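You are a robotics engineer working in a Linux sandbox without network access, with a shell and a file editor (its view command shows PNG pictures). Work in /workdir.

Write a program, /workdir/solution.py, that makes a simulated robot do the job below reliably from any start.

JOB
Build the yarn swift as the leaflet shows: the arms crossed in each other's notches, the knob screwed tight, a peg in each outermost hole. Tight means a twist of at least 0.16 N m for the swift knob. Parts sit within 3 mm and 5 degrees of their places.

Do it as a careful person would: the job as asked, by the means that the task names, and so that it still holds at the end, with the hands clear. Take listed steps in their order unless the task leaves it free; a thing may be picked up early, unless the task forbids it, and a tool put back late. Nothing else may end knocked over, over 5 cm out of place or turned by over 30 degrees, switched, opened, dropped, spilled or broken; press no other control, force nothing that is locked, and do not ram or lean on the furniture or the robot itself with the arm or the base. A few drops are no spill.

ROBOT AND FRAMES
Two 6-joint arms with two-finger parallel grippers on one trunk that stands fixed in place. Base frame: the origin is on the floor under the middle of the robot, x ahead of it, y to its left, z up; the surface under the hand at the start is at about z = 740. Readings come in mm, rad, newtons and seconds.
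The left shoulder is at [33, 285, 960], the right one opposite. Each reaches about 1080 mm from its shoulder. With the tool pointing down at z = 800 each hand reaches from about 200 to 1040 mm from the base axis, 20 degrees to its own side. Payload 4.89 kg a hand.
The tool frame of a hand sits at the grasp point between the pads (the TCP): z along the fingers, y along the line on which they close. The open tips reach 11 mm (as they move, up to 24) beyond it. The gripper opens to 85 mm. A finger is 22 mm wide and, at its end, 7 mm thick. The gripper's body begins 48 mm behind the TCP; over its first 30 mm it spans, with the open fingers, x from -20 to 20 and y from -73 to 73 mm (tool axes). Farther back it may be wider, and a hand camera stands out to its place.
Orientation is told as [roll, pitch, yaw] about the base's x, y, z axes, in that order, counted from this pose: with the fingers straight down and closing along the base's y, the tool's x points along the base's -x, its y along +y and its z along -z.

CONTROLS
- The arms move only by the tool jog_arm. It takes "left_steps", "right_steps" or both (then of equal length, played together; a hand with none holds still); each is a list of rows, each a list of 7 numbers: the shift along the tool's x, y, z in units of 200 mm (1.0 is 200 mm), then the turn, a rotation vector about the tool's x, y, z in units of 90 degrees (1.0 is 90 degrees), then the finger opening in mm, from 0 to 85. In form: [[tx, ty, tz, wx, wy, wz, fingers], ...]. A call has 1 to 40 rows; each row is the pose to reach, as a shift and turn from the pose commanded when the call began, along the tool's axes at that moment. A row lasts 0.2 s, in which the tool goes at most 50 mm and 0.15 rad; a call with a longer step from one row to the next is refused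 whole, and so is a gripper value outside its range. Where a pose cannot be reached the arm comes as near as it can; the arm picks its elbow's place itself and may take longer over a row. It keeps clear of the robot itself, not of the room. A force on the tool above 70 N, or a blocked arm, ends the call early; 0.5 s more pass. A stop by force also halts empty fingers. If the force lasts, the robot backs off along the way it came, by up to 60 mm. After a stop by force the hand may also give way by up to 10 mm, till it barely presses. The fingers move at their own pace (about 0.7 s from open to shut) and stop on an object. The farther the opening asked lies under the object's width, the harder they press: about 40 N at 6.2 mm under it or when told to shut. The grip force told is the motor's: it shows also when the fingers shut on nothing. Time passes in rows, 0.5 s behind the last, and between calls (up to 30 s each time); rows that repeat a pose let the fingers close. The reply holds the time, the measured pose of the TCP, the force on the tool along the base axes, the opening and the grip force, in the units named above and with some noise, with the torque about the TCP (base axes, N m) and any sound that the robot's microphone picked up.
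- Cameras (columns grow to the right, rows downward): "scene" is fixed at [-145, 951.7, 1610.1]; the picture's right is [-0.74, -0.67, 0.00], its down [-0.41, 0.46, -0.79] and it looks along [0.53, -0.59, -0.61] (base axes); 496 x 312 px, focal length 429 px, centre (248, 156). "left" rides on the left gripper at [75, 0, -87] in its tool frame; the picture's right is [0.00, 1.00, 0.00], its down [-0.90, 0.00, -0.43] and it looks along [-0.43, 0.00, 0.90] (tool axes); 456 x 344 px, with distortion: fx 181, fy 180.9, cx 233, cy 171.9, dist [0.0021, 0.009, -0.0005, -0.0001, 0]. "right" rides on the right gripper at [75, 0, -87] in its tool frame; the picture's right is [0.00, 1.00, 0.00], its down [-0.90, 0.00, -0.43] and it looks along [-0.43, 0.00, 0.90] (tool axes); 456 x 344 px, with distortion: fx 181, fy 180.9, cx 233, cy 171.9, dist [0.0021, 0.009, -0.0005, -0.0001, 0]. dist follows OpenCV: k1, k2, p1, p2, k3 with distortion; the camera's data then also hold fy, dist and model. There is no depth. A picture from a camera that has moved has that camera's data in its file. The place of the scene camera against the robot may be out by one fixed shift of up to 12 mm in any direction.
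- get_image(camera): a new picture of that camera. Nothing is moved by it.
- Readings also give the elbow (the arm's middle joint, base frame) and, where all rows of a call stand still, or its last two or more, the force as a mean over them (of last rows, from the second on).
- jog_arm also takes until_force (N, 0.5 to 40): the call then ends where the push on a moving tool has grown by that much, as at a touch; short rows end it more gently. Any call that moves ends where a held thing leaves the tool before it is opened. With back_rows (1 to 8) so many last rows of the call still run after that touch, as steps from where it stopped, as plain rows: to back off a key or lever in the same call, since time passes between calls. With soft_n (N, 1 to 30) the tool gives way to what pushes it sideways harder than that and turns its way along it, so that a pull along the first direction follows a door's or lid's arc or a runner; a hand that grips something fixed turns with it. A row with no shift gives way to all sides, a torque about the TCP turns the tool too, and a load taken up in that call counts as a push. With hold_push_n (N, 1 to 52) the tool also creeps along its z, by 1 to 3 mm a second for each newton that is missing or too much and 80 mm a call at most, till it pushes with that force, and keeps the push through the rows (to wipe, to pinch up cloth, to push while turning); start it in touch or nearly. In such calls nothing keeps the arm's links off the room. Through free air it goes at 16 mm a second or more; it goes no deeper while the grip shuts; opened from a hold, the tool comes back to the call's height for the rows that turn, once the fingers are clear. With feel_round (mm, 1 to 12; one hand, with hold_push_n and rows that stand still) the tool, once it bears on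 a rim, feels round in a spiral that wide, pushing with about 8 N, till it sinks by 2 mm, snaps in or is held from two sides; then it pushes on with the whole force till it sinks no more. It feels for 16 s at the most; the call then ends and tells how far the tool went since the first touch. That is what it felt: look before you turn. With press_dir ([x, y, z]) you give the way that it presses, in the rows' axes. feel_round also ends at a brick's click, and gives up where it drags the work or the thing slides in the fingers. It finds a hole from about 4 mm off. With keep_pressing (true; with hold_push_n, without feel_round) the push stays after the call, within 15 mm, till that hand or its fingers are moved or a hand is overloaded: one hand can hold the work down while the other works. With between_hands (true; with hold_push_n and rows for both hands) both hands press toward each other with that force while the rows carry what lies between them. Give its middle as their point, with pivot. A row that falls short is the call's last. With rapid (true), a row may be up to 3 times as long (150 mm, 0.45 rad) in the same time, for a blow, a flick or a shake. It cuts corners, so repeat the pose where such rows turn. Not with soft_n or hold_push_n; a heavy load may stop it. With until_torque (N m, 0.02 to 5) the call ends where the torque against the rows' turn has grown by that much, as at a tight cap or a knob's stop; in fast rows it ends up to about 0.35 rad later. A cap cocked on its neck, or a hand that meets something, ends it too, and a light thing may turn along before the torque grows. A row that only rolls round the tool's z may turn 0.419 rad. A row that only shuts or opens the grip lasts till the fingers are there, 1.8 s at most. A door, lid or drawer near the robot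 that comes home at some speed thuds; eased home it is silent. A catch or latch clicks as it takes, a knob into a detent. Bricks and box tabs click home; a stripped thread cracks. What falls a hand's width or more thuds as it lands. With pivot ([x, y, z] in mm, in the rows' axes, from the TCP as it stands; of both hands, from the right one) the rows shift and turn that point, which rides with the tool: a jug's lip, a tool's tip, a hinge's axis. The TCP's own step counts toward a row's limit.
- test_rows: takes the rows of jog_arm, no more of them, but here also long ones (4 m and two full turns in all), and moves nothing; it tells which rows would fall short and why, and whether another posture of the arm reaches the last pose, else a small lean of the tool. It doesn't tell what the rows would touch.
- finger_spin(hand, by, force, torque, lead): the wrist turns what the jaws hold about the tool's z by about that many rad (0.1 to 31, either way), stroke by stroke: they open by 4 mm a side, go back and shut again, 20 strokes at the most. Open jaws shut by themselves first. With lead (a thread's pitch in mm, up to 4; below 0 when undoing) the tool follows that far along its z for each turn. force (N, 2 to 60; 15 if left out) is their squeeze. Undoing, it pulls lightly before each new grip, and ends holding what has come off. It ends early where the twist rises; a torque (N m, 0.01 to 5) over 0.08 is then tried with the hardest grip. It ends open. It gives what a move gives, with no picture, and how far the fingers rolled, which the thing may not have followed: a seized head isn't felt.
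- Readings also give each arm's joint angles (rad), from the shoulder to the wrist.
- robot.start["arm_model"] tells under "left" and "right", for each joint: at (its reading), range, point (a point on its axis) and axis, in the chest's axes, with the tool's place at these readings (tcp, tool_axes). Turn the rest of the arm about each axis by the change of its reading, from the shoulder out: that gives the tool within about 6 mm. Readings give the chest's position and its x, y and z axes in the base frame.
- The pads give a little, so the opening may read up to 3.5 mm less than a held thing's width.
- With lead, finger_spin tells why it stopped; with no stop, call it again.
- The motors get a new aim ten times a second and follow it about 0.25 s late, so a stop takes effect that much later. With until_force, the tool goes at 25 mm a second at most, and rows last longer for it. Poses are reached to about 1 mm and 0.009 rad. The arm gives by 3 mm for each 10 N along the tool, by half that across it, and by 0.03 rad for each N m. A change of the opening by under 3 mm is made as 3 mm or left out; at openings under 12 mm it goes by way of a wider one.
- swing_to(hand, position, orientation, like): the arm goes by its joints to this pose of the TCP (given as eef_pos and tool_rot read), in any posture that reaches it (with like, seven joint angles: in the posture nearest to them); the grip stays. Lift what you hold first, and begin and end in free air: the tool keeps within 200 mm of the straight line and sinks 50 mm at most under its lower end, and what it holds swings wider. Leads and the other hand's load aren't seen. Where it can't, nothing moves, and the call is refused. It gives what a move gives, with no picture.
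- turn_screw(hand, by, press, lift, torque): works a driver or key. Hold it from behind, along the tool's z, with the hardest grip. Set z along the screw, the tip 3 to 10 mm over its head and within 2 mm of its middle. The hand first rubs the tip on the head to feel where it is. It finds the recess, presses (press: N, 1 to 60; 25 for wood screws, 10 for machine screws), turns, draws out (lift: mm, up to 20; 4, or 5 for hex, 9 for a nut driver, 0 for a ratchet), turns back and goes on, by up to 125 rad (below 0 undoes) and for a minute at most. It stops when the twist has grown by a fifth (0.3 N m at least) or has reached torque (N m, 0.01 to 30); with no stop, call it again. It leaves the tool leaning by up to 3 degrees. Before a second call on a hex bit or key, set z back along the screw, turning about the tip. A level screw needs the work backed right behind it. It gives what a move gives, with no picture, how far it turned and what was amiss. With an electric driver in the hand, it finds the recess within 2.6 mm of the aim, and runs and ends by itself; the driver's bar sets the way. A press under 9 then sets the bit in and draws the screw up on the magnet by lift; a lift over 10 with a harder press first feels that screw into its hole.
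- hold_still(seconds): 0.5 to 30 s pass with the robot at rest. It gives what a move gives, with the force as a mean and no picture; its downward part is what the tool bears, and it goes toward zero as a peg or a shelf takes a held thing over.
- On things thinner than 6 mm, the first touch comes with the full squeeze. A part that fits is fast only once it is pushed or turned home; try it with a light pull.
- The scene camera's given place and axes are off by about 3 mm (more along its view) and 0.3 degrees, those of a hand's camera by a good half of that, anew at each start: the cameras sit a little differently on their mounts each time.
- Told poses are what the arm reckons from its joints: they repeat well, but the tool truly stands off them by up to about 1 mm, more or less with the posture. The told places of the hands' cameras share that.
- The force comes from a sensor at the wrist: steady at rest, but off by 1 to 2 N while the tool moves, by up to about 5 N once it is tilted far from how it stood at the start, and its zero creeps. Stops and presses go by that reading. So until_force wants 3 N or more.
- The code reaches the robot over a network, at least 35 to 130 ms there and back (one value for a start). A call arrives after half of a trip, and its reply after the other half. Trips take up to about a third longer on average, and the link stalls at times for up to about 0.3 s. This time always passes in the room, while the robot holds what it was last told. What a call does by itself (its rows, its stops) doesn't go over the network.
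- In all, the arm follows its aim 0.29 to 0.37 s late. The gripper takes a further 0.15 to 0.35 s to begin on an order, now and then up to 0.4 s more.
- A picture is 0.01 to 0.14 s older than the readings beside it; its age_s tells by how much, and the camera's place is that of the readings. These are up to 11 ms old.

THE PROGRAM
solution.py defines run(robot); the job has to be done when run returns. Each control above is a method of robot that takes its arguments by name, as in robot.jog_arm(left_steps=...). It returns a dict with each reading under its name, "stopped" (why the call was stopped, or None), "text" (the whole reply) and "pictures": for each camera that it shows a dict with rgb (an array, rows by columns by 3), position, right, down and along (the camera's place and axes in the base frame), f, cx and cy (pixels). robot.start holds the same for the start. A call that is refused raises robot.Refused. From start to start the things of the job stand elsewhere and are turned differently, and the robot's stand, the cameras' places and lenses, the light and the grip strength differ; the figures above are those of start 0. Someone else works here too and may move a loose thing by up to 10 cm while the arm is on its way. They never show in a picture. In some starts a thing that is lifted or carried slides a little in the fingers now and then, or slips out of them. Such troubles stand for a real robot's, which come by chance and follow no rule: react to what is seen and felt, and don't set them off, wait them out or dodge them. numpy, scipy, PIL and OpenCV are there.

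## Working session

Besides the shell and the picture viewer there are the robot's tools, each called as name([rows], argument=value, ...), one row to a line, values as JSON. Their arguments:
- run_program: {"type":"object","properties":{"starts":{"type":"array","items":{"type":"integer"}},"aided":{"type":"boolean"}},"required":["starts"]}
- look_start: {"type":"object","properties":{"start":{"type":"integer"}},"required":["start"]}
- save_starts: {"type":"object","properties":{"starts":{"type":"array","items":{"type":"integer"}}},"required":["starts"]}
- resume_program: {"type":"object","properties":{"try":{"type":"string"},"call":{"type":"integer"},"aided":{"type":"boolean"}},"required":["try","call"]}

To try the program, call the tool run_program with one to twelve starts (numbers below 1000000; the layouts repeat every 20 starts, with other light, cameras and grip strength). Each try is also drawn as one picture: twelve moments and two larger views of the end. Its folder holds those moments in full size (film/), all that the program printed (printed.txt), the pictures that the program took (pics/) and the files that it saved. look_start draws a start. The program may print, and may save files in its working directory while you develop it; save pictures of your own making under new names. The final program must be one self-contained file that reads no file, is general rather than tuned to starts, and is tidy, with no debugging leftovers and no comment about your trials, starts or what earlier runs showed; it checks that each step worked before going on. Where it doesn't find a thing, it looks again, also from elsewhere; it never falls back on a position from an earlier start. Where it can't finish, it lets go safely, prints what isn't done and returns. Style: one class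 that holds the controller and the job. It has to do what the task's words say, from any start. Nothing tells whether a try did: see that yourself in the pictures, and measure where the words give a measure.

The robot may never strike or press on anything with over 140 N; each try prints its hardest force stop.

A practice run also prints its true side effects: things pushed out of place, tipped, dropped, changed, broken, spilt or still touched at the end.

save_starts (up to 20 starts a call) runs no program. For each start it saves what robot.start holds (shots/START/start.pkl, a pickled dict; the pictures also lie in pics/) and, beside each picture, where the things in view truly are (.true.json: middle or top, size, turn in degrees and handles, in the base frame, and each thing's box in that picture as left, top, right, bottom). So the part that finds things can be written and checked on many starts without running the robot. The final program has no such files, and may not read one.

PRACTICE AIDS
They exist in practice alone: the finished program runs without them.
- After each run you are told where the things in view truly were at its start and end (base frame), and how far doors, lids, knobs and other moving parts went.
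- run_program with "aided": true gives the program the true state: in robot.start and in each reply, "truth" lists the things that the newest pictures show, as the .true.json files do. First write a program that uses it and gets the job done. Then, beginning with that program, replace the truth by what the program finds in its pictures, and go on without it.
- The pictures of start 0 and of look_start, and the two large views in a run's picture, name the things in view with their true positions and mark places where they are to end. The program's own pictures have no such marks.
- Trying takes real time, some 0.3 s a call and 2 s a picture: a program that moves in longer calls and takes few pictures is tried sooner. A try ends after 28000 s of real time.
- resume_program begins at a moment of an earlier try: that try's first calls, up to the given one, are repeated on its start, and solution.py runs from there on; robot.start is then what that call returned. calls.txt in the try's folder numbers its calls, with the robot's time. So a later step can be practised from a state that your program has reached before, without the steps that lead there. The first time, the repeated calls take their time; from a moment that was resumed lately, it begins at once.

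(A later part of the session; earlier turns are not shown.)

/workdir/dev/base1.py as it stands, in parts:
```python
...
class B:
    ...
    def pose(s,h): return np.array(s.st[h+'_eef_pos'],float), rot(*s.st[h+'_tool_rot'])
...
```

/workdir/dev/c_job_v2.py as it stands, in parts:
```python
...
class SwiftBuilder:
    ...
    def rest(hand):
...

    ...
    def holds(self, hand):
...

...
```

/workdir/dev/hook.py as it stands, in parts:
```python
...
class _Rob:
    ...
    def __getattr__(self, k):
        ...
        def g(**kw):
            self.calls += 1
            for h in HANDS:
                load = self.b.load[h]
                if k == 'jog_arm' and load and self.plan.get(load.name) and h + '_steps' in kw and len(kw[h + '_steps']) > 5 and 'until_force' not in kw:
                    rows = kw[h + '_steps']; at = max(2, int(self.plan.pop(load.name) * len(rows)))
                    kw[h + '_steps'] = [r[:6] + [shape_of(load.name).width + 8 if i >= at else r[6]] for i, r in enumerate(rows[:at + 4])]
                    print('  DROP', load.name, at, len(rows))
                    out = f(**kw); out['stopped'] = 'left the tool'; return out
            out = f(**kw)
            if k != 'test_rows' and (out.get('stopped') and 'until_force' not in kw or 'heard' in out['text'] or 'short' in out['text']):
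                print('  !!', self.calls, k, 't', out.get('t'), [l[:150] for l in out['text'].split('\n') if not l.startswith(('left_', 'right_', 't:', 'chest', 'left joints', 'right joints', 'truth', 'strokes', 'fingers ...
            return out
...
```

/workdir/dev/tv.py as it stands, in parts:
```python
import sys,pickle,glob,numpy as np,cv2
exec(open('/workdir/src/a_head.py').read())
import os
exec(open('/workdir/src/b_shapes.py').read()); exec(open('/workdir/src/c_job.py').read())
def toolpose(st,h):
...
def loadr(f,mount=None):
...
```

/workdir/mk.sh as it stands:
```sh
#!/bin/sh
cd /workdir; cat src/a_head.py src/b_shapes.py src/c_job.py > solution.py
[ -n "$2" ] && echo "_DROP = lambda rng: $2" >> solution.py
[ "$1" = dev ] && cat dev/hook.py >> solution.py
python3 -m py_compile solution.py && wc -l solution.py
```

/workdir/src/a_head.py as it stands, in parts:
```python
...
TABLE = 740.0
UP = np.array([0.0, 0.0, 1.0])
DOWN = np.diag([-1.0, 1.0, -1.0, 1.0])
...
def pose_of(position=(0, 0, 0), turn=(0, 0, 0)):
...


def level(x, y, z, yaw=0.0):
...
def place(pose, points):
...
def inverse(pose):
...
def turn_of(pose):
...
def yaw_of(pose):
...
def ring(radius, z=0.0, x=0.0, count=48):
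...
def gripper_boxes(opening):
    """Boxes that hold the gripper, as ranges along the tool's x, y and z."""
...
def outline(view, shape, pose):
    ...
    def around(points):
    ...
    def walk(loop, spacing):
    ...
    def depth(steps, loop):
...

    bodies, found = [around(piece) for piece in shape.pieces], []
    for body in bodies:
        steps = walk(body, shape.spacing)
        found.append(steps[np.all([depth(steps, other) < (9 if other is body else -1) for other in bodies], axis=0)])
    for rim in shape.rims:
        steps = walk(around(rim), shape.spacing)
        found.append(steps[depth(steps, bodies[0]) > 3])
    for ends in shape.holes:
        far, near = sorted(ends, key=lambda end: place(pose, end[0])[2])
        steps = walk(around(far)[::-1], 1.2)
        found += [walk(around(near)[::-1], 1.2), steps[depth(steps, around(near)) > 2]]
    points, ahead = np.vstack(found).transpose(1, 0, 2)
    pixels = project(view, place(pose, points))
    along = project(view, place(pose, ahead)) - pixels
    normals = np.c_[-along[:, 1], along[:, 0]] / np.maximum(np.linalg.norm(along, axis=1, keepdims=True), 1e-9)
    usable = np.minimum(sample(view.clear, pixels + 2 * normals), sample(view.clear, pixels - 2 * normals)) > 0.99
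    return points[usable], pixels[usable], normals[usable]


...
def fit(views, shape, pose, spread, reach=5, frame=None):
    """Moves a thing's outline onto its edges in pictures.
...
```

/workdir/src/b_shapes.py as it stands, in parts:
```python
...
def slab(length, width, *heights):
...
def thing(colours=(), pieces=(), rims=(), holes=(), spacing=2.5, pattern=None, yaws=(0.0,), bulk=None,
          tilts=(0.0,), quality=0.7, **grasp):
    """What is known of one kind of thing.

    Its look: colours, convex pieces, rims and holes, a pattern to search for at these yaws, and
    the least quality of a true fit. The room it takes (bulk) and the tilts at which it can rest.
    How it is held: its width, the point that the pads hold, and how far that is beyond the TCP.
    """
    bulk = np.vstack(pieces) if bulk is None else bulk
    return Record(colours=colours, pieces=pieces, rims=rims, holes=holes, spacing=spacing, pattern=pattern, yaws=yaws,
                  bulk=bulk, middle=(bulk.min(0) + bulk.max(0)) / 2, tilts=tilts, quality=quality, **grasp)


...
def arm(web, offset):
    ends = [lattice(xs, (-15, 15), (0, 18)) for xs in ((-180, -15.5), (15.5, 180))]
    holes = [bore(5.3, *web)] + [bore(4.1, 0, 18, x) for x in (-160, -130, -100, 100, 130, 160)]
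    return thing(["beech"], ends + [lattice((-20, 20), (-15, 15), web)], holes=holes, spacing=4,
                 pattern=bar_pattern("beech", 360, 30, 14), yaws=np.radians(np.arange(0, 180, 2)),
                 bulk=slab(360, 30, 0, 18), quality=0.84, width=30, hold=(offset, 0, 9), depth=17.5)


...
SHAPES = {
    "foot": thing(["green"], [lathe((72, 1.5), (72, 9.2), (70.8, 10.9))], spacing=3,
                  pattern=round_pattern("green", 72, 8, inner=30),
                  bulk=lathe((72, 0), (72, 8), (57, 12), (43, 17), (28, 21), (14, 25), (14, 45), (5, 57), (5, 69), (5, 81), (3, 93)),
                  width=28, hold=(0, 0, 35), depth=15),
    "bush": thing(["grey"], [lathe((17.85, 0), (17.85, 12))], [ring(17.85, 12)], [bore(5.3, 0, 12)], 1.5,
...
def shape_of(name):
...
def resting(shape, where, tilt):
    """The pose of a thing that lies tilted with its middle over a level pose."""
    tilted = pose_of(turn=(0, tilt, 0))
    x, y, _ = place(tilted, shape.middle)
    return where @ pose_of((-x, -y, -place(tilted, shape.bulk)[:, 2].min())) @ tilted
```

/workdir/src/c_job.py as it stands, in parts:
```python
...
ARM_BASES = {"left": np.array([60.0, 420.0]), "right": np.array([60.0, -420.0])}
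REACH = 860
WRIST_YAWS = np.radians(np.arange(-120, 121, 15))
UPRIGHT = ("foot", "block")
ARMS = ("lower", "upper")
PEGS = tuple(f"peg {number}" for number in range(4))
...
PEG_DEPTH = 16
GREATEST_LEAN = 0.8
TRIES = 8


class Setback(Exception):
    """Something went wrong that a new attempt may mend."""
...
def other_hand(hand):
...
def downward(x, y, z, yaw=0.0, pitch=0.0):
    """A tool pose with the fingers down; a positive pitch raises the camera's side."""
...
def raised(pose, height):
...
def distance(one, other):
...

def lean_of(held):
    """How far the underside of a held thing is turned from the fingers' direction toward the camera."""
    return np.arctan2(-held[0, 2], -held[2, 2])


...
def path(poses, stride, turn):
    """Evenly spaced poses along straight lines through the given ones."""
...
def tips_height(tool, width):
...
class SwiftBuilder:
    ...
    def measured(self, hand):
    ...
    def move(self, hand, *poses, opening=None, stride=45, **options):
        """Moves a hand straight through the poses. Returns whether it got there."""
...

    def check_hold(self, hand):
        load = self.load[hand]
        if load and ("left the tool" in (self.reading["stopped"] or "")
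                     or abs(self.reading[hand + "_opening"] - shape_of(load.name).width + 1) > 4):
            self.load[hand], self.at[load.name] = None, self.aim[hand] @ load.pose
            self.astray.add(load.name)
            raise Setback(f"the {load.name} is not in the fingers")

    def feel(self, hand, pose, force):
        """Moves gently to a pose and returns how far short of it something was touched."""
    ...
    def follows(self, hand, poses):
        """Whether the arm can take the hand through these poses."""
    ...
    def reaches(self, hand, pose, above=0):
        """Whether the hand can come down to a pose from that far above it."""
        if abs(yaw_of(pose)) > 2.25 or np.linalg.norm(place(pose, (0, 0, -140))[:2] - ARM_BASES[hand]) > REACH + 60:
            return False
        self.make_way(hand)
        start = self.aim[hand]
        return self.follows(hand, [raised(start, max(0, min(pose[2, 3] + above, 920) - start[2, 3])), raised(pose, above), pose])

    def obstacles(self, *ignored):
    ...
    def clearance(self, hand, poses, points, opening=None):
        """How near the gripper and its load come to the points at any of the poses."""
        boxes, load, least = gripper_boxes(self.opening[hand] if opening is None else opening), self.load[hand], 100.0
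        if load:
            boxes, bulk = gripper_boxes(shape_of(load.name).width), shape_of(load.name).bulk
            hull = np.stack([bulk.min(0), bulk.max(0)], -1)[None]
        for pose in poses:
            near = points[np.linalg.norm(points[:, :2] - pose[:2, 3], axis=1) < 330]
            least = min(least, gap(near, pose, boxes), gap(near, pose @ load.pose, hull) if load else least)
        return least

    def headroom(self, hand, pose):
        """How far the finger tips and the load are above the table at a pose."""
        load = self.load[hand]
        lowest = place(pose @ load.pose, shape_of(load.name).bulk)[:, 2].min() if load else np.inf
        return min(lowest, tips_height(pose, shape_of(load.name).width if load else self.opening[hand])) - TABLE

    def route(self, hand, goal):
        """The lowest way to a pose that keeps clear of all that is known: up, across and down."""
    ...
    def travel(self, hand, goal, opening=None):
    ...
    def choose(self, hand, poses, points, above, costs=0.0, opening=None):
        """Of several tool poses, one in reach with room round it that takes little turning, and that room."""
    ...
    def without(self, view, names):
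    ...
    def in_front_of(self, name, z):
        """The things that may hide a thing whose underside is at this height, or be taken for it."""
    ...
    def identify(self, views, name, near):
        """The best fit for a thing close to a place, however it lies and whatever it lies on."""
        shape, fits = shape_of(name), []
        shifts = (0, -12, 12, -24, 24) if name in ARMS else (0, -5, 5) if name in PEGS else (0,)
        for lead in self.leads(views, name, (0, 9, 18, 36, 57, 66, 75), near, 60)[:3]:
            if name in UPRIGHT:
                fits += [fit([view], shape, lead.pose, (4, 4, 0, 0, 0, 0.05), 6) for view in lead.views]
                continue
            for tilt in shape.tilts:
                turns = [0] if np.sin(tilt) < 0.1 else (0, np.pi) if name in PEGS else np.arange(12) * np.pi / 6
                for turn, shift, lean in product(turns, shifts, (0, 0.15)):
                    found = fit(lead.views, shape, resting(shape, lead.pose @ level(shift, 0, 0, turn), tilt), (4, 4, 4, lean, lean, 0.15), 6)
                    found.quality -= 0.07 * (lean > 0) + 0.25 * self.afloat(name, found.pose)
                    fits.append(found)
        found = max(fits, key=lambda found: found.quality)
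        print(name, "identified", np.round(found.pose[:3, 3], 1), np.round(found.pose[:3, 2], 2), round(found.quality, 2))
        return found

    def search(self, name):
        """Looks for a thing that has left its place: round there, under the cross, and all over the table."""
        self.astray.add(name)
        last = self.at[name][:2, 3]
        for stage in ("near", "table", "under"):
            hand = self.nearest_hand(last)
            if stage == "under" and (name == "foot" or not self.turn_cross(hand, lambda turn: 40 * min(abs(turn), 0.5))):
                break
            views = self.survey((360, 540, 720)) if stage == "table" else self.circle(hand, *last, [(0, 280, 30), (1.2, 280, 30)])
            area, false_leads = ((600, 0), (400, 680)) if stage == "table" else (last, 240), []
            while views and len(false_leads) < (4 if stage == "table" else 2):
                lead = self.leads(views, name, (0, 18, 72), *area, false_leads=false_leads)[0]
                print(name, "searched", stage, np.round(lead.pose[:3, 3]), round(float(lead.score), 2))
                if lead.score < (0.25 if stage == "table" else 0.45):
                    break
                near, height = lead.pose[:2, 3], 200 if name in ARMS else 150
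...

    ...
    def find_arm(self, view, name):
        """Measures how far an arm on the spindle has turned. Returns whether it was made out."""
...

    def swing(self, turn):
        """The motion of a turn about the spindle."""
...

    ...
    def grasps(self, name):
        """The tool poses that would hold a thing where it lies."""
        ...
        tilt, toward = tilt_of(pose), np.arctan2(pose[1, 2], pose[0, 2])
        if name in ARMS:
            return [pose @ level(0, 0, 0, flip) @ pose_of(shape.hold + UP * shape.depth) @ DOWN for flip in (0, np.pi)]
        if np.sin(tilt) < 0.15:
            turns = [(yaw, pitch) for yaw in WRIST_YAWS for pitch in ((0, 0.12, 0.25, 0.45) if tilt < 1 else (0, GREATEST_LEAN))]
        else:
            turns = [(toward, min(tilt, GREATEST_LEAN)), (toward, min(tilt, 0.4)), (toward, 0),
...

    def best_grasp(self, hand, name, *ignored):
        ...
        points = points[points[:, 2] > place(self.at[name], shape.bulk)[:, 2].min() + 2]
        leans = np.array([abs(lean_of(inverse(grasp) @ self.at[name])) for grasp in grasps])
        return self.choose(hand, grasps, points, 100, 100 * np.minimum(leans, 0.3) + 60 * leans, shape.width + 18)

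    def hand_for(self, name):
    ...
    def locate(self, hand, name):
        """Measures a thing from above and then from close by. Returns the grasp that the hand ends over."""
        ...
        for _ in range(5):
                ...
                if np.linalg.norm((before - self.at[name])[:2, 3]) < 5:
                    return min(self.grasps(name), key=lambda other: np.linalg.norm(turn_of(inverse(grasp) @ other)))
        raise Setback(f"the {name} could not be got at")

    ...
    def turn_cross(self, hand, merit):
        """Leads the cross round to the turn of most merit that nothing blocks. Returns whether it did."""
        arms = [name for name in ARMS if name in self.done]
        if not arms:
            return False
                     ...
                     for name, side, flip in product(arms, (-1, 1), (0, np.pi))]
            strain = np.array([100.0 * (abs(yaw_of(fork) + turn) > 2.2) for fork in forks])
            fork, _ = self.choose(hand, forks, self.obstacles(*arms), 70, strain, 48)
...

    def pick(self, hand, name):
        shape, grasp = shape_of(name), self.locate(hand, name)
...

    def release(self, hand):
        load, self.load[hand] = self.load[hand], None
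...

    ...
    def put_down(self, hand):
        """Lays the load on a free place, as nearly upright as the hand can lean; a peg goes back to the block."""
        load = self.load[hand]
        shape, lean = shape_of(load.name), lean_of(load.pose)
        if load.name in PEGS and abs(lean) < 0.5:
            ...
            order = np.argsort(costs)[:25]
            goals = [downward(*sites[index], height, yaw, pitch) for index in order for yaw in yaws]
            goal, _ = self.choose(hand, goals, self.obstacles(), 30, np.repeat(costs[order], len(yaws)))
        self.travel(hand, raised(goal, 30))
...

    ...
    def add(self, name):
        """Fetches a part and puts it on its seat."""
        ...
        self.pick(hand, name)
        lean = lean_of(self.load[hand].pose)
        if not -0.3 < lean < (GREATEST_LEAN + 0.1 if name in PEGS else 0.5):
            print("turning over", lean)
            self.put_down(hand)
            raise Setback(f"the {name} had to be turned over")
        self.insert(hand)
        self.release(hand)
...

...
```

```bash
cd /workdir; cp src/c_job.py dev/c_job_022.py; cp src/b_shapes.py dev/b_shapes_022.py; cp src/a_head.py dev/a_head_022.py
python3 - <<'EOF'
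import re
def sub(f, a, b, n=1):
    s=open(f).read(); assert s.count(a)==n, (a, s.count(a)); open(f,'w').write(s.replace(a,b))
A,B,C='src/a_head.py','src/b_shapes.py','src/c_job.py'
sub(A,'''    for ends in shape.holes:
        far, near = sorted(ends, key=lambda end: place(pose, end[0])[2])
        steps = walk(around(far)[::-1], 1.2)
        found += [walk(around(near)[::-1], 1.2), steps[depth(steps, around(near)) > 2]]
''','''    for ends in shape.holes if abs(pose[2, 2]) > 0.5 else ():
        far, near = sorted(ends, key=lambda end: place(pose, end[0])[2])
        steps = walk(around(far)[::-1], 1.2)
        found += [walk(around(near)[::-1], 1.2), steps[depth(steps, around(near)) > 2]]
''')
sub(B,'''          tilts=(0.0,), quality=0.7, **grasp):''','''          tilts=(0.0,), axis=(0, 1, 0), quality=0.7, **grasp):''')
sub(B,'''The room it takes (bulk) and the tilts at which it can rest.
    How it is held: its width, the point that the pads hold, and how far that is beyond the TCP.''',
'''The room it takes (bulk) and the tilts about an axis at which
    it can rest. How it is held: its width, the point that the pads hold, and how far that is beyond the TCP.''')
sub(B,'''middle=(bulk.min(0) + bulk.max(0)) / 2, tilts=tilts, quality=quality, **grasp)''','''middle=(bulk.min(0) + bulk.max(0)) / 2, tilts=tilts, axis=np.array(axis),
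                  quality=quality, **grasp)''')
sub(B,'''                 bulk=slab(360, 30, 0, 18), quality=0.84, width=30, hold=(offset, 0, 9), depth=17.5)''',
'''                 bulk=slab(360, 30, 0, 18), tilts=(0, np.pi / 2, np.pi), axis=(1, 0, 0), quality=0.84,
                 width=30, hold=(offset, 0, 9), depth=17.5)''')
sub(B,"tilted = pose_of(turn=(0, tilt, 0))","tilted = pose_of(turn=tilt * shape.axis)")

sub(C,'''GREATEST_LEAN = 0.8
''','''GREATEST_LEAN = 0.8
PASSING_OFFSET = -50
''')
sub(C,'''def lean_of(held):
    """How far the underside of a held thing is turned from the fingers' direction toward the camera."""
    return np.arctan2(-held[0, 2], -held[2, 2])
''','''def lean_of(name, held):
    """How far the underside of a held thing is turned from the fingers' direction toward the camera."""
    return np.arctan(-held[2, 0] / held[0, 0]) if name in ARMS else np.arctan2(-held[0, 2], -held[2, 2])


def quarters_of(pose):
    """By how many quarter turns an arm is rolled about its length."""
    return round(np.arctan2(pose[2, 1], pose[2, 2]) / (np.pi / 2))


def arm_grasp(quarters, offset, flip):
    """In an arm's own frame, a tool pose on the side that is on top when it is rolled so far."""
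    shape = SHAPES["lower"]
    upright = pose_of(shape.middle, (-quarters * np.pi / 2, 0, 0))
    return upright @ level(0, 0, 0, flip) @ pose_of((offset, 0, shape.depth + 6 * (quarters % 2))) @ DOWN


def proper_offset(name, quarters):
    """Where along its length an arm is held to be seated or, if it is rolled, to be passed over."""
    return PASSING_OFFSET if quarters else SHAPES[name].hold[0]


def misplacement(name, held):
    """How far from the proper place along its length an arm is held."""
    return abs(held[0, 3] - proper_offset(name, quarters_of(DOWN @ held))) if name in ARMS else 0.0
''')
sub(C,'''    def check_hold(self, hand):
        load = self.load[hand]
        if load and ("left the tool" in (self.reading["stopped"] or "")
                     or abs(self.reading[hand + "_opening"] - shape_of(load.name).width + 1) > 4):
''','''    def holds(self, hand, width):
        return "left the tool" not in (self.reading["stopped"] or "") and abs(self.reading[hand + "_opening"] - width + 1) < 4

    def check_hold(self, hand):
        load = self.load[hand]
        if load and not self.holds(hand, load.width):
''')
sub(C,"boxes, bulk = gripper_boxes(shape_of(load.name).width), shape_of(load.name).bulk","boxes, bulk = gripper_boxes(load.width), shape_of(load.name).bulk")
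sub(C,"tips_height(pose, shape_of(load.name).width if load else self.opening[hand])","tips_height(pose, load.width if load else self.opening[hand])")
sub(C,"turns = [0] if np.sin(tilt) < 0.1 else (0, np.pi) if name in PEGS else np.arange(12) * np.pi / 6","turns = [0] if np.sin(tilt) < 0.1 else (0, np.pi) if name in ARMS + PEGS else np.arange(12) * np.pi / 6")
sub(C,'''            area, false_leads = ((600, 0), (400, 680)) if stage == "table" else (last, 240), []
''','''            if views and stage == "near" and self.mounted_arms():
                self.find_arm(views[-1], self.mounted_arms()[-1])
            area, false_leads = ((600, 0), (400, 680)) if stage == "table" else (last, 240), []
''')
sub(C,'''    def swing(self, turn):''','''    def mounted_arms(self):
        return [name for name in ARMS if name in self.done]

    def swing(self, turn):''')
sub(C,'''        arms = [name for name in ARMS if name in self.done]
        if not arms:''','''        arms = self.mounted_arms()
        if not arms:''')
sub(C,'''        if name in ARMS:
            return [pose @ level(0, 0, 0, flip) @ pose_of(shape.hold + UP * shape.depth) @ DOWN for flip in (0, np.pi)]
''','''        if name in ARMS:
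            offsets = (proper_offset(name, quarters_of(pose)), -70, 70, -100, 100)
            tools = [pose @ arm_grasp(quarters_of(pose), offset, flip) for offset in offsets for flip in (0, np.pi)]
            return [tool for tool in tools if abs(yaw_of(tool)) < WRIST_LIMIT]
''')
sub(C,"abs(yaw_of(pose)) > 2.25 or","abs(yaw_of(pose)) > WRIST_LIMIT or")
sub(C,"abs(yaw_of(fork) + turn) > 2.2)","abs(yaw_of(fork) + turn) > WRIST_LIMIT)")
sub(C,"WRIST_YAWS = np","WRIST_LIMIT = 2.25\nWRIST_YAWS = np")
sub(C,'''        leans = np.array([abs(lean_of(inverse(grasp) @ self.at[name])) for grasp in grasps])
        return self.choose(hand, grasps, points, 100, 100 * np.minimum(leans, 0.3) + 60 * leans, shape.width + 18)
''','''        holds = [inverse(grasp) @ self.at[name] for grasp in grasps]
        leans = np.array([abs(lean_of(name, held)) for held in holds])
        detours = np.array([(misplacement(name, held) > 10) * (40 + 0.3 * abs(held[0, 3])) for held in holds])
        return self.choose(hand, grasps, points, 100, 100 * np.minimum(leans, 0.3) + 60 * leans + detours, shape.width + 18)
''')
sub(C,"return min(self.grasps(name), key=lambda other: np.linalg.norm(turn_of(inverse(grasp) @ other)))",
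"return min(self.grasps(name), key=lambda other: distance(grasp, other) + 200 * np.linalg.norm(turn_of(inverse(grasp) @ other)))")
s=open(C).read()
i=s.index("    def pick(self, hand, name):"); j=s.index("    def release(self, hand):")
s=s[:i]+'''    def grip(self, hand, name, pose, grasp):
        """Feels its way into a grasp on a thing at a pose and shuts the fingers. Returns whether they hold it."""
        start, opening = self.aim[hand], self.opening[hand]
        if self.feel(hand, grasp, 6) < 3:
            self.move(hand, opening=0)
            held = inverse(grasp) @ pose
            held[::2, 3] = (inverse(self.measured(hand)) @ pose)[::2, 3]
            width = 18 if name in ARMS and quarters_of(DOWN @ held) % 2 else shape_of(name).width
            if self.holds(hand, width):
                self.load[hand] = Record(name=name, pose=held, width=width, quality=1.0)
                return True
            self.move(hand, opening=opening)
        self.move(hand, start)
        return False

    def pick(self, hand, name):
        grasp = self.locate(hand, name)
        self.move(hand, raised(grasp, self.aim[hand][2, 3] - grasp[2, 3]))
        if not self.grip(hand, name, self.at[name], grasp):
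            self.astray.add(name)
            raise Setback(f"the fingers did not get hold of the {name}")
        del self.at[name]
        self.move(hand, raised(self.aim[hand], 24), stride=8)
        if name in ARMS:
            self.draw_out(hand)

    def draw_out(self, hand):
        """Shifts the load level, out from under whatever is in the way of lifting it."""
        start, points = self.aim[hand], self.obstacles()
        needed = min(8, self.clearance(hand, [start], points) - 1)
        for shift in np.vstack([np.zeros(3), *(ring(radius, count=12) for radius in range(30, 241, 30))]):
            way = [pose_of(shift) @ start, pose_of(shift + 70 * UP) @ start]
            if self.clearance(hand, path([start, *way], 12, 1), points) > needed and self.follows(hand, way):
                print("draw out", shift.round())
                if shift.any():
                    self.move(hand, way[0], stride=15)
                return

    def pass_over(self, giver):
        """Hands a rolled arm to the other hand, which takes it a quarter turn nearer to upright."""
        load, taker = self.load[giver], other_hand(giver)
        quarters, side = quarters_of(DOWN @ load.pose), np.sign(ARM_BASES[giver][1])
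        taking = load.pose @ arm_grasp(quarters - np.sign(quarters), PASSING_OFFSET, np.pi * (load.pose[0, 0] < 0))
        roll = pose_of(turn=(np.copysign(np.pi / 4, taking[1, 2]), 0, 0))
        self.travel(giver, downward(480, -side * PASSING_OFFSET, TABLE + 200, -side * np.pi / 2) @ roll)
        tool, back = self.measured(giver), pose_of((0, 0, -70))
        if not (self.move(taker, *self.route(taker, tool @ taking @ back), opening=65)
                and self.grip(taker, load.name, tool @ load.pose, tool @ taking)):
            raise Setback(f"the {load.name} could not be passed over")
        self.load[giver] = None
        self.move(giver, opening=55)
        self.move(giver, tool @ back)

'''+s[j:]
open(C,'w').write(s)
sub(C,"shape, lean = shape_of(load.name), lean_of(load.pose)","shape, lean = shape_of(load.name), lean_of(load.name, load.pose)")
sub(C,'''            goals = [downward(*sites[index], height, yaw, pitch) for index in order for yaw in yaws]
''','''            aside = pose_of((-place(downward(0, 0, 0, 0, pitch) @ load.pose, shape.middle)[0], 0, 0))
            goals = [level(*sites[index], height, yaw) @ aside @ downward(0, 0, 0, 0, pitch) for index in order for yaw in yaws]
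''')
sub(C,'''        lean = lean_of(self.load[hand].pose)
        if not -0.3 < lean < (GREATEST_LEAN + 0.1 if name in PEGS else 0.5):
            print("turning over", lean)
            self.put_down(hand)
            raise Setback(f"the {name} had to be turned over")
''','''        while name in ARMS and quarters_of(DOWN @ self.load[hand].pose) and misplacement(name, self.load[hand].pose) < 10:
            self.pass_over(hand)
            hand = other_hand(hand)
        held = self.load[hand].pose
        if misplacement(name, held) > 10 or not -0.3 < lean_of(name, held) < (GREATEST_LEAN + 0.1 if name in PEGS else 0.5):
            self.put_down(hand)
            raise Setback(f"the {name} had to be laid down for a better hold")
''')
EOF
cat > dev/t_ident.py <<'EOF'
import sys,time; exec(open('/workdir/dev/tv.py').read())
import re
for run in sys.argv[1:]:
    for l in open(f'/workdir/runs/{run}/log.txt'):
        m=re.search(r'(lower|upper) identified',l)
        if not m: continue
        name=m.group(1); ns=re.findall(r'v(\d+)[lr]c',l)
        vs=[loadr(f'/workdir/runs/{run}/v{int(n):03d}.pkl') for n in ns]; d=vs[-1].d
        b=SwiftBuilder.__new__(SwiftBuilder); b.at=d.at; b.done=set(d.done); b.astray=d.astray; b.table=d.table
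        near=d.aim[:2,3]
        if b.mounted_arms(): b.find_arm(vs[-1],'lower')
        print(run,l.strip()[-60:]); sh=shape_of(name); best={}
        t=time.time()
        f=b.identify(vs,name,near); print('  q',quarters_of(f.pose),round(time.time()-t))
        cl=[b.without(v,b.in_front_of(name,TABLE)) for v in vs]
        for k in range(4):
            P=f.pose@pose_of(sh.middle,(k*np.pi/2,0,0))@pose_of(-sh.middle); P=raised(P,TABLE-place(P,sh.bulk)[:,2].min())
            print('     ',quarters_of(P),round(fit(cl,sh,P,(4,4,4,0,0,.15),6).quality,2),end='')
        print()
        break
EOF
python3 dev/t_ident.py 022_start{84,89,98,80,90,85,83,82}
```

```text
022_start84 ower identified [471.1 161.9 739.9] [-0.12  0.11  0.99] 0.74
lower identified [468.9 163.9 757.7] [ 0.11 -0.11 -0.99] 0.8
  q 2 13
      2 0.86      -1 0.58      0 0.81      1 0.43
022_start89 31lc150 lower identified [573.1 105.7 739.6] [0. 0. 1.] 0.78
lower identified [573.1 105.7 757.4] [ 0. -0. -1.] 0.84
  q 2 13
      2 0.83      -1 0.53      0 0.77      1 0.54
022_start98 ower identified [613.7  56.3 740.3] [-0.05  0.08  1.  ] 0.87
lower identified [613.7  56.2 740.2] [-0.05  0.08  1.  ] 0.87
  q 0 13
      0 0.93      1 0.36      2 0.86      -1 0.4
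022_start80 lower identified [520.8 163.1 740. ] [-0.    0.01  1.  ] 0.8
lower identified [521.6 161.9 740.2] [-0.05  0.09  0.99] 0.81
  q 0 13
      0 0.9      1 0.34      2 0.82      -1 0.52
022_start90 c148 lower identified [550.6 160.3 740. ] [-0.  0.  1.] 0.82
lower identified [550.6 160.3 740. ] [-0.  0.  1.] 0.82
  q 0 13
      0 0.82      1 0.59      2 0.75      -1 0.6
022_start85 c115 lower identified [677.5 220.7 739.7] [-0. -0.  1.] 0.81
lower identified [677.5 220.7 739.7] [-0. -0.  1.] 0.81
  q 0 13
      0 0.81      1 0.56      2 0.75      -1 0.55
022_start83 c233 lower identified [664.6 381.2 740. ] [-0.  0.  1.] 0.86
lower identified [664.6 381.2 740. ] [-0.  0.  1.] 0.86
  q 0 13
      0 0.85      1 0.56      2 0.8      -1 0.55
022_start82 c150 lower identified [501.9  37.5 740.3] [-0. -0.  1.] 0.88
lower identified [501.9  37.5 740.3] [-0. -0.  1.] 0.88
  q 0 13
      0 0.88      1 0.44      2 0.82      -1 0.55
```

```bash
cd /workdir; sed -i 's/shape_of(load.name).width + 8/load.width + 8/' dev/hook.py; ./mk.sh dev '{"until": "washer", **{n: rng.uniform(0.1,0.9) for n in ("lower","upper")}}'; grep _DROP runs/022_start85/solution.py | head -1
```

```text
1455 solution.py
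_DROP = lambda rng: {"until": "washer", **{n: rng.uniform(0.1, 0.9) for n in ("lower", "upper")}}
```

run_program(starts=[80,84,85,89,90,98], aided=true)

```text
start 80: the program ran to its end; ended at 271 s after 235 calls; force stops 0; side effects: none; picture: runs/023_start80/film.png
truly, at the start (base frame, mm): 
truly, at the end (base frame, mm): swift foot middle [541.0, 119.0, 786.0], turned -164.0 degrees; swift arm middle [541.0, 119.0, 806.0], turned 4.0 degrees; swift arm middle [541.0, 119.0, 806.0], turned 94.0 degrees; brass washer middle [428.0, -229.0, 758.0], turned -116.0 degrees; yarn peg middle [672.0, -167.0, 799.0], turned -98.0 degrees; yarn peg middle [666.0, -212.0, 799.0], turned -98.0 degrees; swift knob middle [580.0, -187.0, 754.0], turned -9.0 degrees
lower the lower is not in the fingers | upper the upper is not in the fingers END t 270.8 4

start 84: the program ran to its end; ended at 363 s after 287 calls; force stops 0; side effects: none; picture: runs/023_start84/film.png
truly, at the start (base frame, mm): swift foot middle [645.0, 231.0, 786.0], turned 169.0 degrees; bearing bush middle [750.0, 13.0, 746.0], turned -160.0 degrees; swift arm middle [448.0, 131.0, 749.0], turned 87.0 degrees; swift arm middle [668.0, 381.0, 749.0], turned -7.0 degrees; brass washer middle [507.0, -173.0, 758.0], turned -94.0 degrees; yarn peg middle [764.0, -132.0, 799.0], turned -90.0 degrees; yarn peg middle [763.0, -177.0, 799.0], turned -90.0 degrees; yarn peg middle [763.0, -222.0, 799.0], turned -90.0 degrees; yarn peg middle [763.0, -267.0, 799.0], turned -90.0 degrees; swift knob middle [636.0, -148.0, 754.0], turned 127.0 degrees; yarn peg block middle [763.0, -200.0, 751.0], turned -90.0 degrees; cotton reel middle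 [946.0, -470.0, 768.0], turned -90.0 degrees; cotton reel middle [996.0, -400.0, 768.0], turned -90.0 degrees; fittings board middle [507.0, -173.0, 748.0], turned -94.0 degrees; leaflet middle [935.0, 38.0, 873.0], turned -86.0 degrees
truly, at the end (base frame, mm): swift foot middle [586.0, 81.0, 786.0], turned -177.0 degrees; swift arm middle [586.0, 81.0, 806.0], turned 0.0 degrees; swift arm middle [586.0, 81.0, 806.0], turned -90.0 degrees; brass washer middle [507.0, -173.0, 758.0], turned -94.0 degrees; yarn peg middle [763.0, -177.0, 799.0], turned -90.0 degrees; yarn peg middle [763.0, -222.0, 799.0], turned -90.0 degrees; yarn peg middle [763.0, -267.0, 799.0], turned -90.0 degrees; swift knob middle [636.0, -148.0, 754.0], turned 127.0 degrees
lower the lower is not in the fingers | lower the lower had to be laid down for a better hold | upper the upper is not in the fingers END t 362.6 4

start 85: the program ran to its end; ended at 293 s after 250 calls; force stops 0; side effects: none; picture: runs/023_start85/film.png
truly, at the start (base frame, mm): swift foot middle [578.0, 30.0, 786.0], turned -164.0 degrees; bearing bush middle [520.0, -204.0, 754.0], turned -54.0 degrees; swift arm middle [675.0, 221.0, 749.0], turned -175.0 degrees; swift arm middle [672.0, 313.0, 749.0], turned 8.0 degrees; brass washer middle [501.0, -303.0, 758.0], turned -88.0 degrees; yarn peg middle [742.0, -180.0, 799.0], turned -93.0 degrees; yarn peg middle [739.0, -225.0, 799.0], turned -93.0 degrees; yarn peg middle [737.0, -270.0, 799.0], turned -93.0 degrees; yarn peg middle [734.0, -315.0, 799.0], turned -93.0 degrees; swift knob middle [489.0, -123.0, 754.0], turned 84.0 degrees; fittings board middle [501.0, -303.0, 748.0], turned -88.0 degrees; yarn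 peg block middle [738.0, -247.0, 751.0], turned -93.0 degrees
truly, at the end (base frame, mm): swift foot middle [578.0, 30.0, 786.0], turned -164.0 degrees; swift arm middle [578.0, 30.0, 806.0], turned -153.0 degrees; swift arm middle [579.0, 30.0, 806.0], turned -63.0 degrees; brass washer middle [501.0, -303.0, 758.0], turned -88.0 degrees; yarn peg middle [742.0, -180.0, 799.0], turned -93.0 degrees; yarn peg middle [739.0, -225.0, 799.0], turned -93.0 degrees; yarn peg middle [737.0, -270.0, 799.0], turned -93.0 degrees; yarn peg middle [734.0, -315.0, 799.0], turned -93.0 degrees; swift knob middle [489.0, -123.0, 754.0], turned 84.0 degrees
lower the lower is not in the fingers | upper the upper is not in the fingers | upper the upper had to be laid down for a better hold END t 293.2 4

start 89: the program ran to its end; ended at 353 s after 295 calls; force stops 0; side effects: none; picture: runs/023_start89/film.png
truly, at the start (base frame, mm): swift foot middle [654.0, 8.0, 786.0], turned -178.0 degrees; bearing bush middle [521.0, 69.0, 746.0], turned 97.0 degrees; swift arm middle [526.0, 185.0, 749.0], turned 172.0 degrees; swift arm middle [670.0, 291.0, 749.0], turned 3.0 degrees; brass washer middle [417.0, -341.0, 758.0], turned -108.0 degrees; yarn peg middle [620.0, -216.0, 799.0], turned -114.0 degrees; yarn peg middle [602.0, -257.0, 799.0], turned -114.0 degrees; yarn peg middle [583.0, -298.0, 799.0], turned -114.0 degrees; yarn peg middle [565.0, -339.0, 799.0], turned -114.0 degrees; swift knob middle [540.0, -130.0, 754.0], turned -112.0 degrees; yarn peg block middle [593.0, -277.0, 751.0], turned -114.0 degrees; fittings board middle [417.0, -341.0, 748.0], turned -108.0 degrees; leaflet middle [885.0, -25.0, 873.0], turned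 -100.0 degrees
truly, at the end (base frame, mm): swift foot middle [584.0, -23.0, 786.0], turned -177.0 degrees; swift arm middle [584.0, -24.0, 806.0], turned -149.0 degrees; swift arm middle [585.0, -23.0, 806.0], turned -58.0 degrees; brass washer middle [417.0, -341.0, 758.0], turned -108.0 degrees; yarn peg middle [620.0, -216.0, 799.0], turned -114.0 degrees; yarn peg middle [602.0, -257.0, 799.0], turned -114.0 degrees; yarn peg middle [583.0, -298.0, 799.0], turned -114.0 degrees; yarn peg middle [565.0, -339.0, 799.0], turned -114.0 degrees; swift knob middle [540.0, -130.0, 754.0], turned -112.0 degrees; fittings board middle [417.0, -341.0, 748.0], turned -108.0 degrees
lower the lower is not in the fingers | lower the lower had to be laid down for a better hold | upper the upper is not in the fingers END t 353.1 4

start 90: the program ran to its end; ended at 350 s after 293 calls; force stops 0; side effects: none; picture: runs/023_start90/film.png
truly, at the start (base frame, mm): swift foot middle [747.0, 137.0, 786.0], turned -88.0 degrees; bearing bush middle [478.0, 104.0, 746.0], turned -58.0 degrees; swift arm middle [618.0, 373.0, 749.0], turned 4.0 degrees; swift arm middle [608.0, 510.0, 749.0], turned -20.0 degrees; brass washer middle [495.0, -163.0, 758.0], turned -103.0 degrees; yarn peg middle [720.0, -17.0, 799.0], turned -119.0 degrees; yarn peg middle [698.0, -56.0, 799.0], turned -119.0 degrees; yarn peg middle [675.0, -95.0, 799.0], turned -119.0 degrees; yarn peg middle [653.0, -134.0, 799.0], turned -119.0 degrees; swift knob middle [638.0, -306.0, 754.0], turned -2.0 degrees; fittings board middle [495.0, -163.0, 748.0], turned -103.0 degrees; yarn peg block middle [687.0, -76.0, 751.0], turned -119.0 degrees
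truly, at the end (base frame, mm): swift foot middle [598.0, 67.0, 786.0], turned -28.0 degrees; swift arm middle [598.0, 67.0, 806.0], turned -95.0 degrees; swift arm middle [598.0, 68.0, 806.0], turned -5.0 degrees; brass washer middle [495.0, -163.0, 758.0], turned -103.0 degrees; yarn peg middle [720.0, -17.0, 799.0], turned -119.0 degrees; yarn peg middle [698.0, -56.0, 799.0], turned -119.0 degrees; yarn peg middle [675.0, -95.0, 799.0], turned -119.0 degrees; yarn peg middle [653.0, -134.0, 799.0], turned -119.0 degrees; swift knob middle [638.0, -306.0, 754.0], turned -2.0 degrees
lower the lower is not in the fingers | lower the lower had to be laid down for a better hold | upper the upper is not in the fingers END t 349.6 4

start 98: the program ran to its end; ended at 276 s after 211 calls; force stops 0; side effects: none; picture: runs/023_start98/film.png
truly, at the start (base frame, mm): 
truly, at the end (base frame, mm): swift foot middle [658.0, -108.0, 786.0], turned -145.0 degrees; swift arm middle [658.0, -108.0, 806.0], turned 43.0 degrees; swift arm middle [657.0, -109.0, 806.0], turned -47.0 degrees; brass washer middle [432.0, -346.0, 758.0], turned -108.0 degrees; yarn peg middle [655.0, -265.0, 799.0], turned -92.0 degrees; yarn peg middle [653.0, -310.0, 799.0], turned -92.0 degrees; yarn peg middle [650.0, -400.0, 799.0], turned -92.0 degrees; swift knob middle [765.0, -371.0, 754.0], turned -136.0 degrees; fittings board middle [432.0, -346.0, 748.0], turned -108.0 degrees
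lower the lower is not in the fingers | upper the upper is not in the fingers END t 276.4 4
```

```bash
cd /workdir; for s in 80 84 89 90 98; do echo == $s; grep -E 'DROP|identified|draw|SETBACK|!!|short' runs/023_start$s/log.txt | sed 's/v[0-9]*[lr]c[0-9]* //g' | cut -c1-160; done
```

```text
== 80
short 0.9 [0.1, 0.0, 0.7] True
draw out [0. 0. 0.]
  DROP lower 6 10
SETBACK lower the lower is not in the fingers
lower identified [541.3 235.6 739.9] [ 0. -0.  1.] 0.83
draw out [0. 0. 0.]
short -0.1 [-1.1, 0.2, 3.5] False
draw out [0. 0. 0.]
  DROP upper 8 17
SETBACK upper the upper is not in the fingers
upper identified [550.8 260.8 739.8] [ 0.02 -0.03  1.  ] 0.84
draw out [26. 15.  0.]
short 0.3 [-2.2, -0.3, 5.2] False
== 84
short 0.5 [-1.6, -0.9, 4.5] False
draw out [0. 0. 0.]
  DROP lower 9 17
SETBACK lower the lower is not in the fingers
lower identified [478.9 160.3 758. ] [ 0.1  -0.1  -0.99] 0.79
draw out [0. 0. 0.]
SETBACK lower the lower had to be laid down for a better hold
lower identified [500.6 269.8 739.4] [ 0. -0.  1.] 0.77
draw out [0. 0. 0.]
short -0.2 [0.7, 0.5, 3.2] False
draw out [0. 0. 0.]
  DROP upper 2 16
SETBACK upper the upper is not in the fingers
upper identified [667.9 381.5 739.2] [-0. -0.  1.] 0.82
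draw out [0. 0. 0.]
short 0.6 [-1.2, 0.1, 5.0] False
== 89
foot identified [583.8 -24.  740. ] [-0. -0.  1.] 1.0
short 0.5 [-1.1, -0.2, 4.7] False
draw out [0. 0. 0.]
  DROP lower 6 11
SETBACK lower the lower is not in the fingers
lower identified [560.8  70.7 739.8] [-0.  0.  1.] 0.84
draw out [0. 0. 0.]
SETBACK lower the lower had to be laid down for a better hold
lower identified [649.2 150.2 739.9] [ 0.01 -0.02  1.  ] 0.78
draw out [0. 0. 0.]
short 0.1 [-0.2, 0.5, 3.2] False
draw out [0. 0. 0.]
  DROP upper 8 13
SETBACK upper the upper is not in the fingers
upper identified [621.3 134.1 739.6] [-0.  0.  1.] 0.83
draw out [0. 0. 0.]
short 0.4 [0.0, -0.1, 2.5] False
== 90
short 0.5 [0.1, -0.3, 3.4] False
draw out [0. 0. 0.]
  DROP lower 10 16
SETBACK lower the lower is not in the fingers
lower identified [548.5 159.1 757.7] [ 0.  0. -1.] 0.87
draw out [0. 0. 0.]
SETBACK lower the lower had to be laid down for a better hold
lower identified [501.7 240.5 739.5] [-0.  0.  1.] 0.9
draw out [0. 0. 0.]
short 0.1 [-0.5, 0.4, 3.9] False
draw out [0. 0. 0.]
  DROP upper 5 15
SETBACK upper the upper is not in the fingers
upper identified [604.7 343.1 739.5] [ 0. -0.  1.] 0.89
draw out [0. 0. 0.]
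short 0.5 [-1.1, 0.7, 2.5] False
== 98
short 1.1 [-1.8, 0.1, 5.3] False
draw out [0. 0. 0.]
  DROP lower 10 17
SETBACK lower the lower is not in the fingers
lower identified [617.5  54.9 740.4] [-0.06  0.07  1.  ] 0.87
draw out [0. 0. 0.]
short 0.5 [-0.4, 0.6, 3.4] False
draw out [0. 0. 0.]
  DROP upper 8 16
SETBACK upper the upper is not in the fingers
upper identified [594.7  82.4 739.5] [-0. -0.  1.] 0.87
draw out [0. 0. 0.]
short 0.4 [-1.0, 0.4, 5.2] False
```

View /workdir/runs/023_start84/film.png

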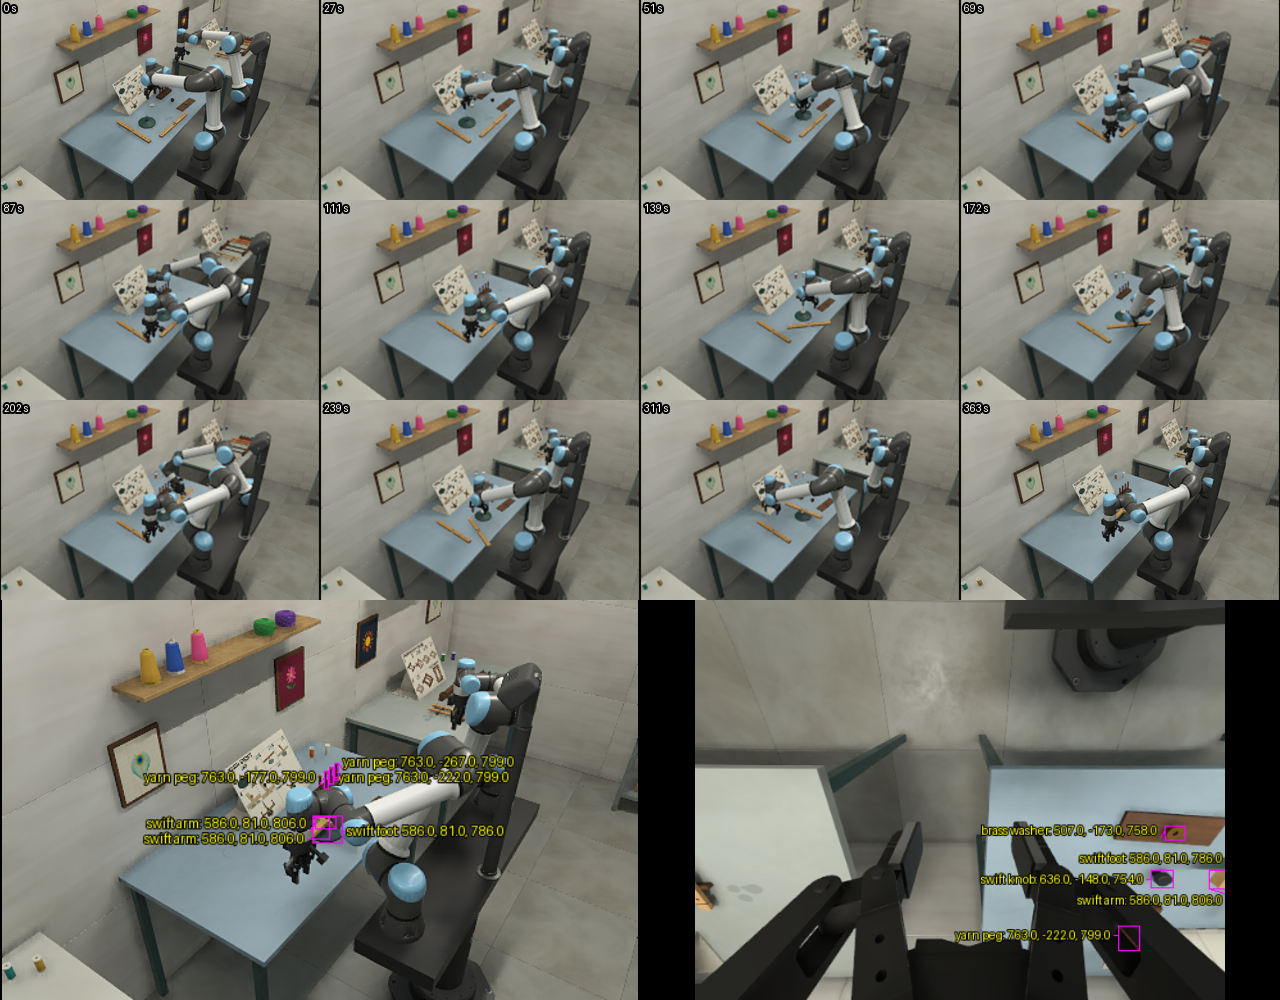

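```bash
cd /workdir; ./mk.sh dev
```

```text
1454 solution.py
```

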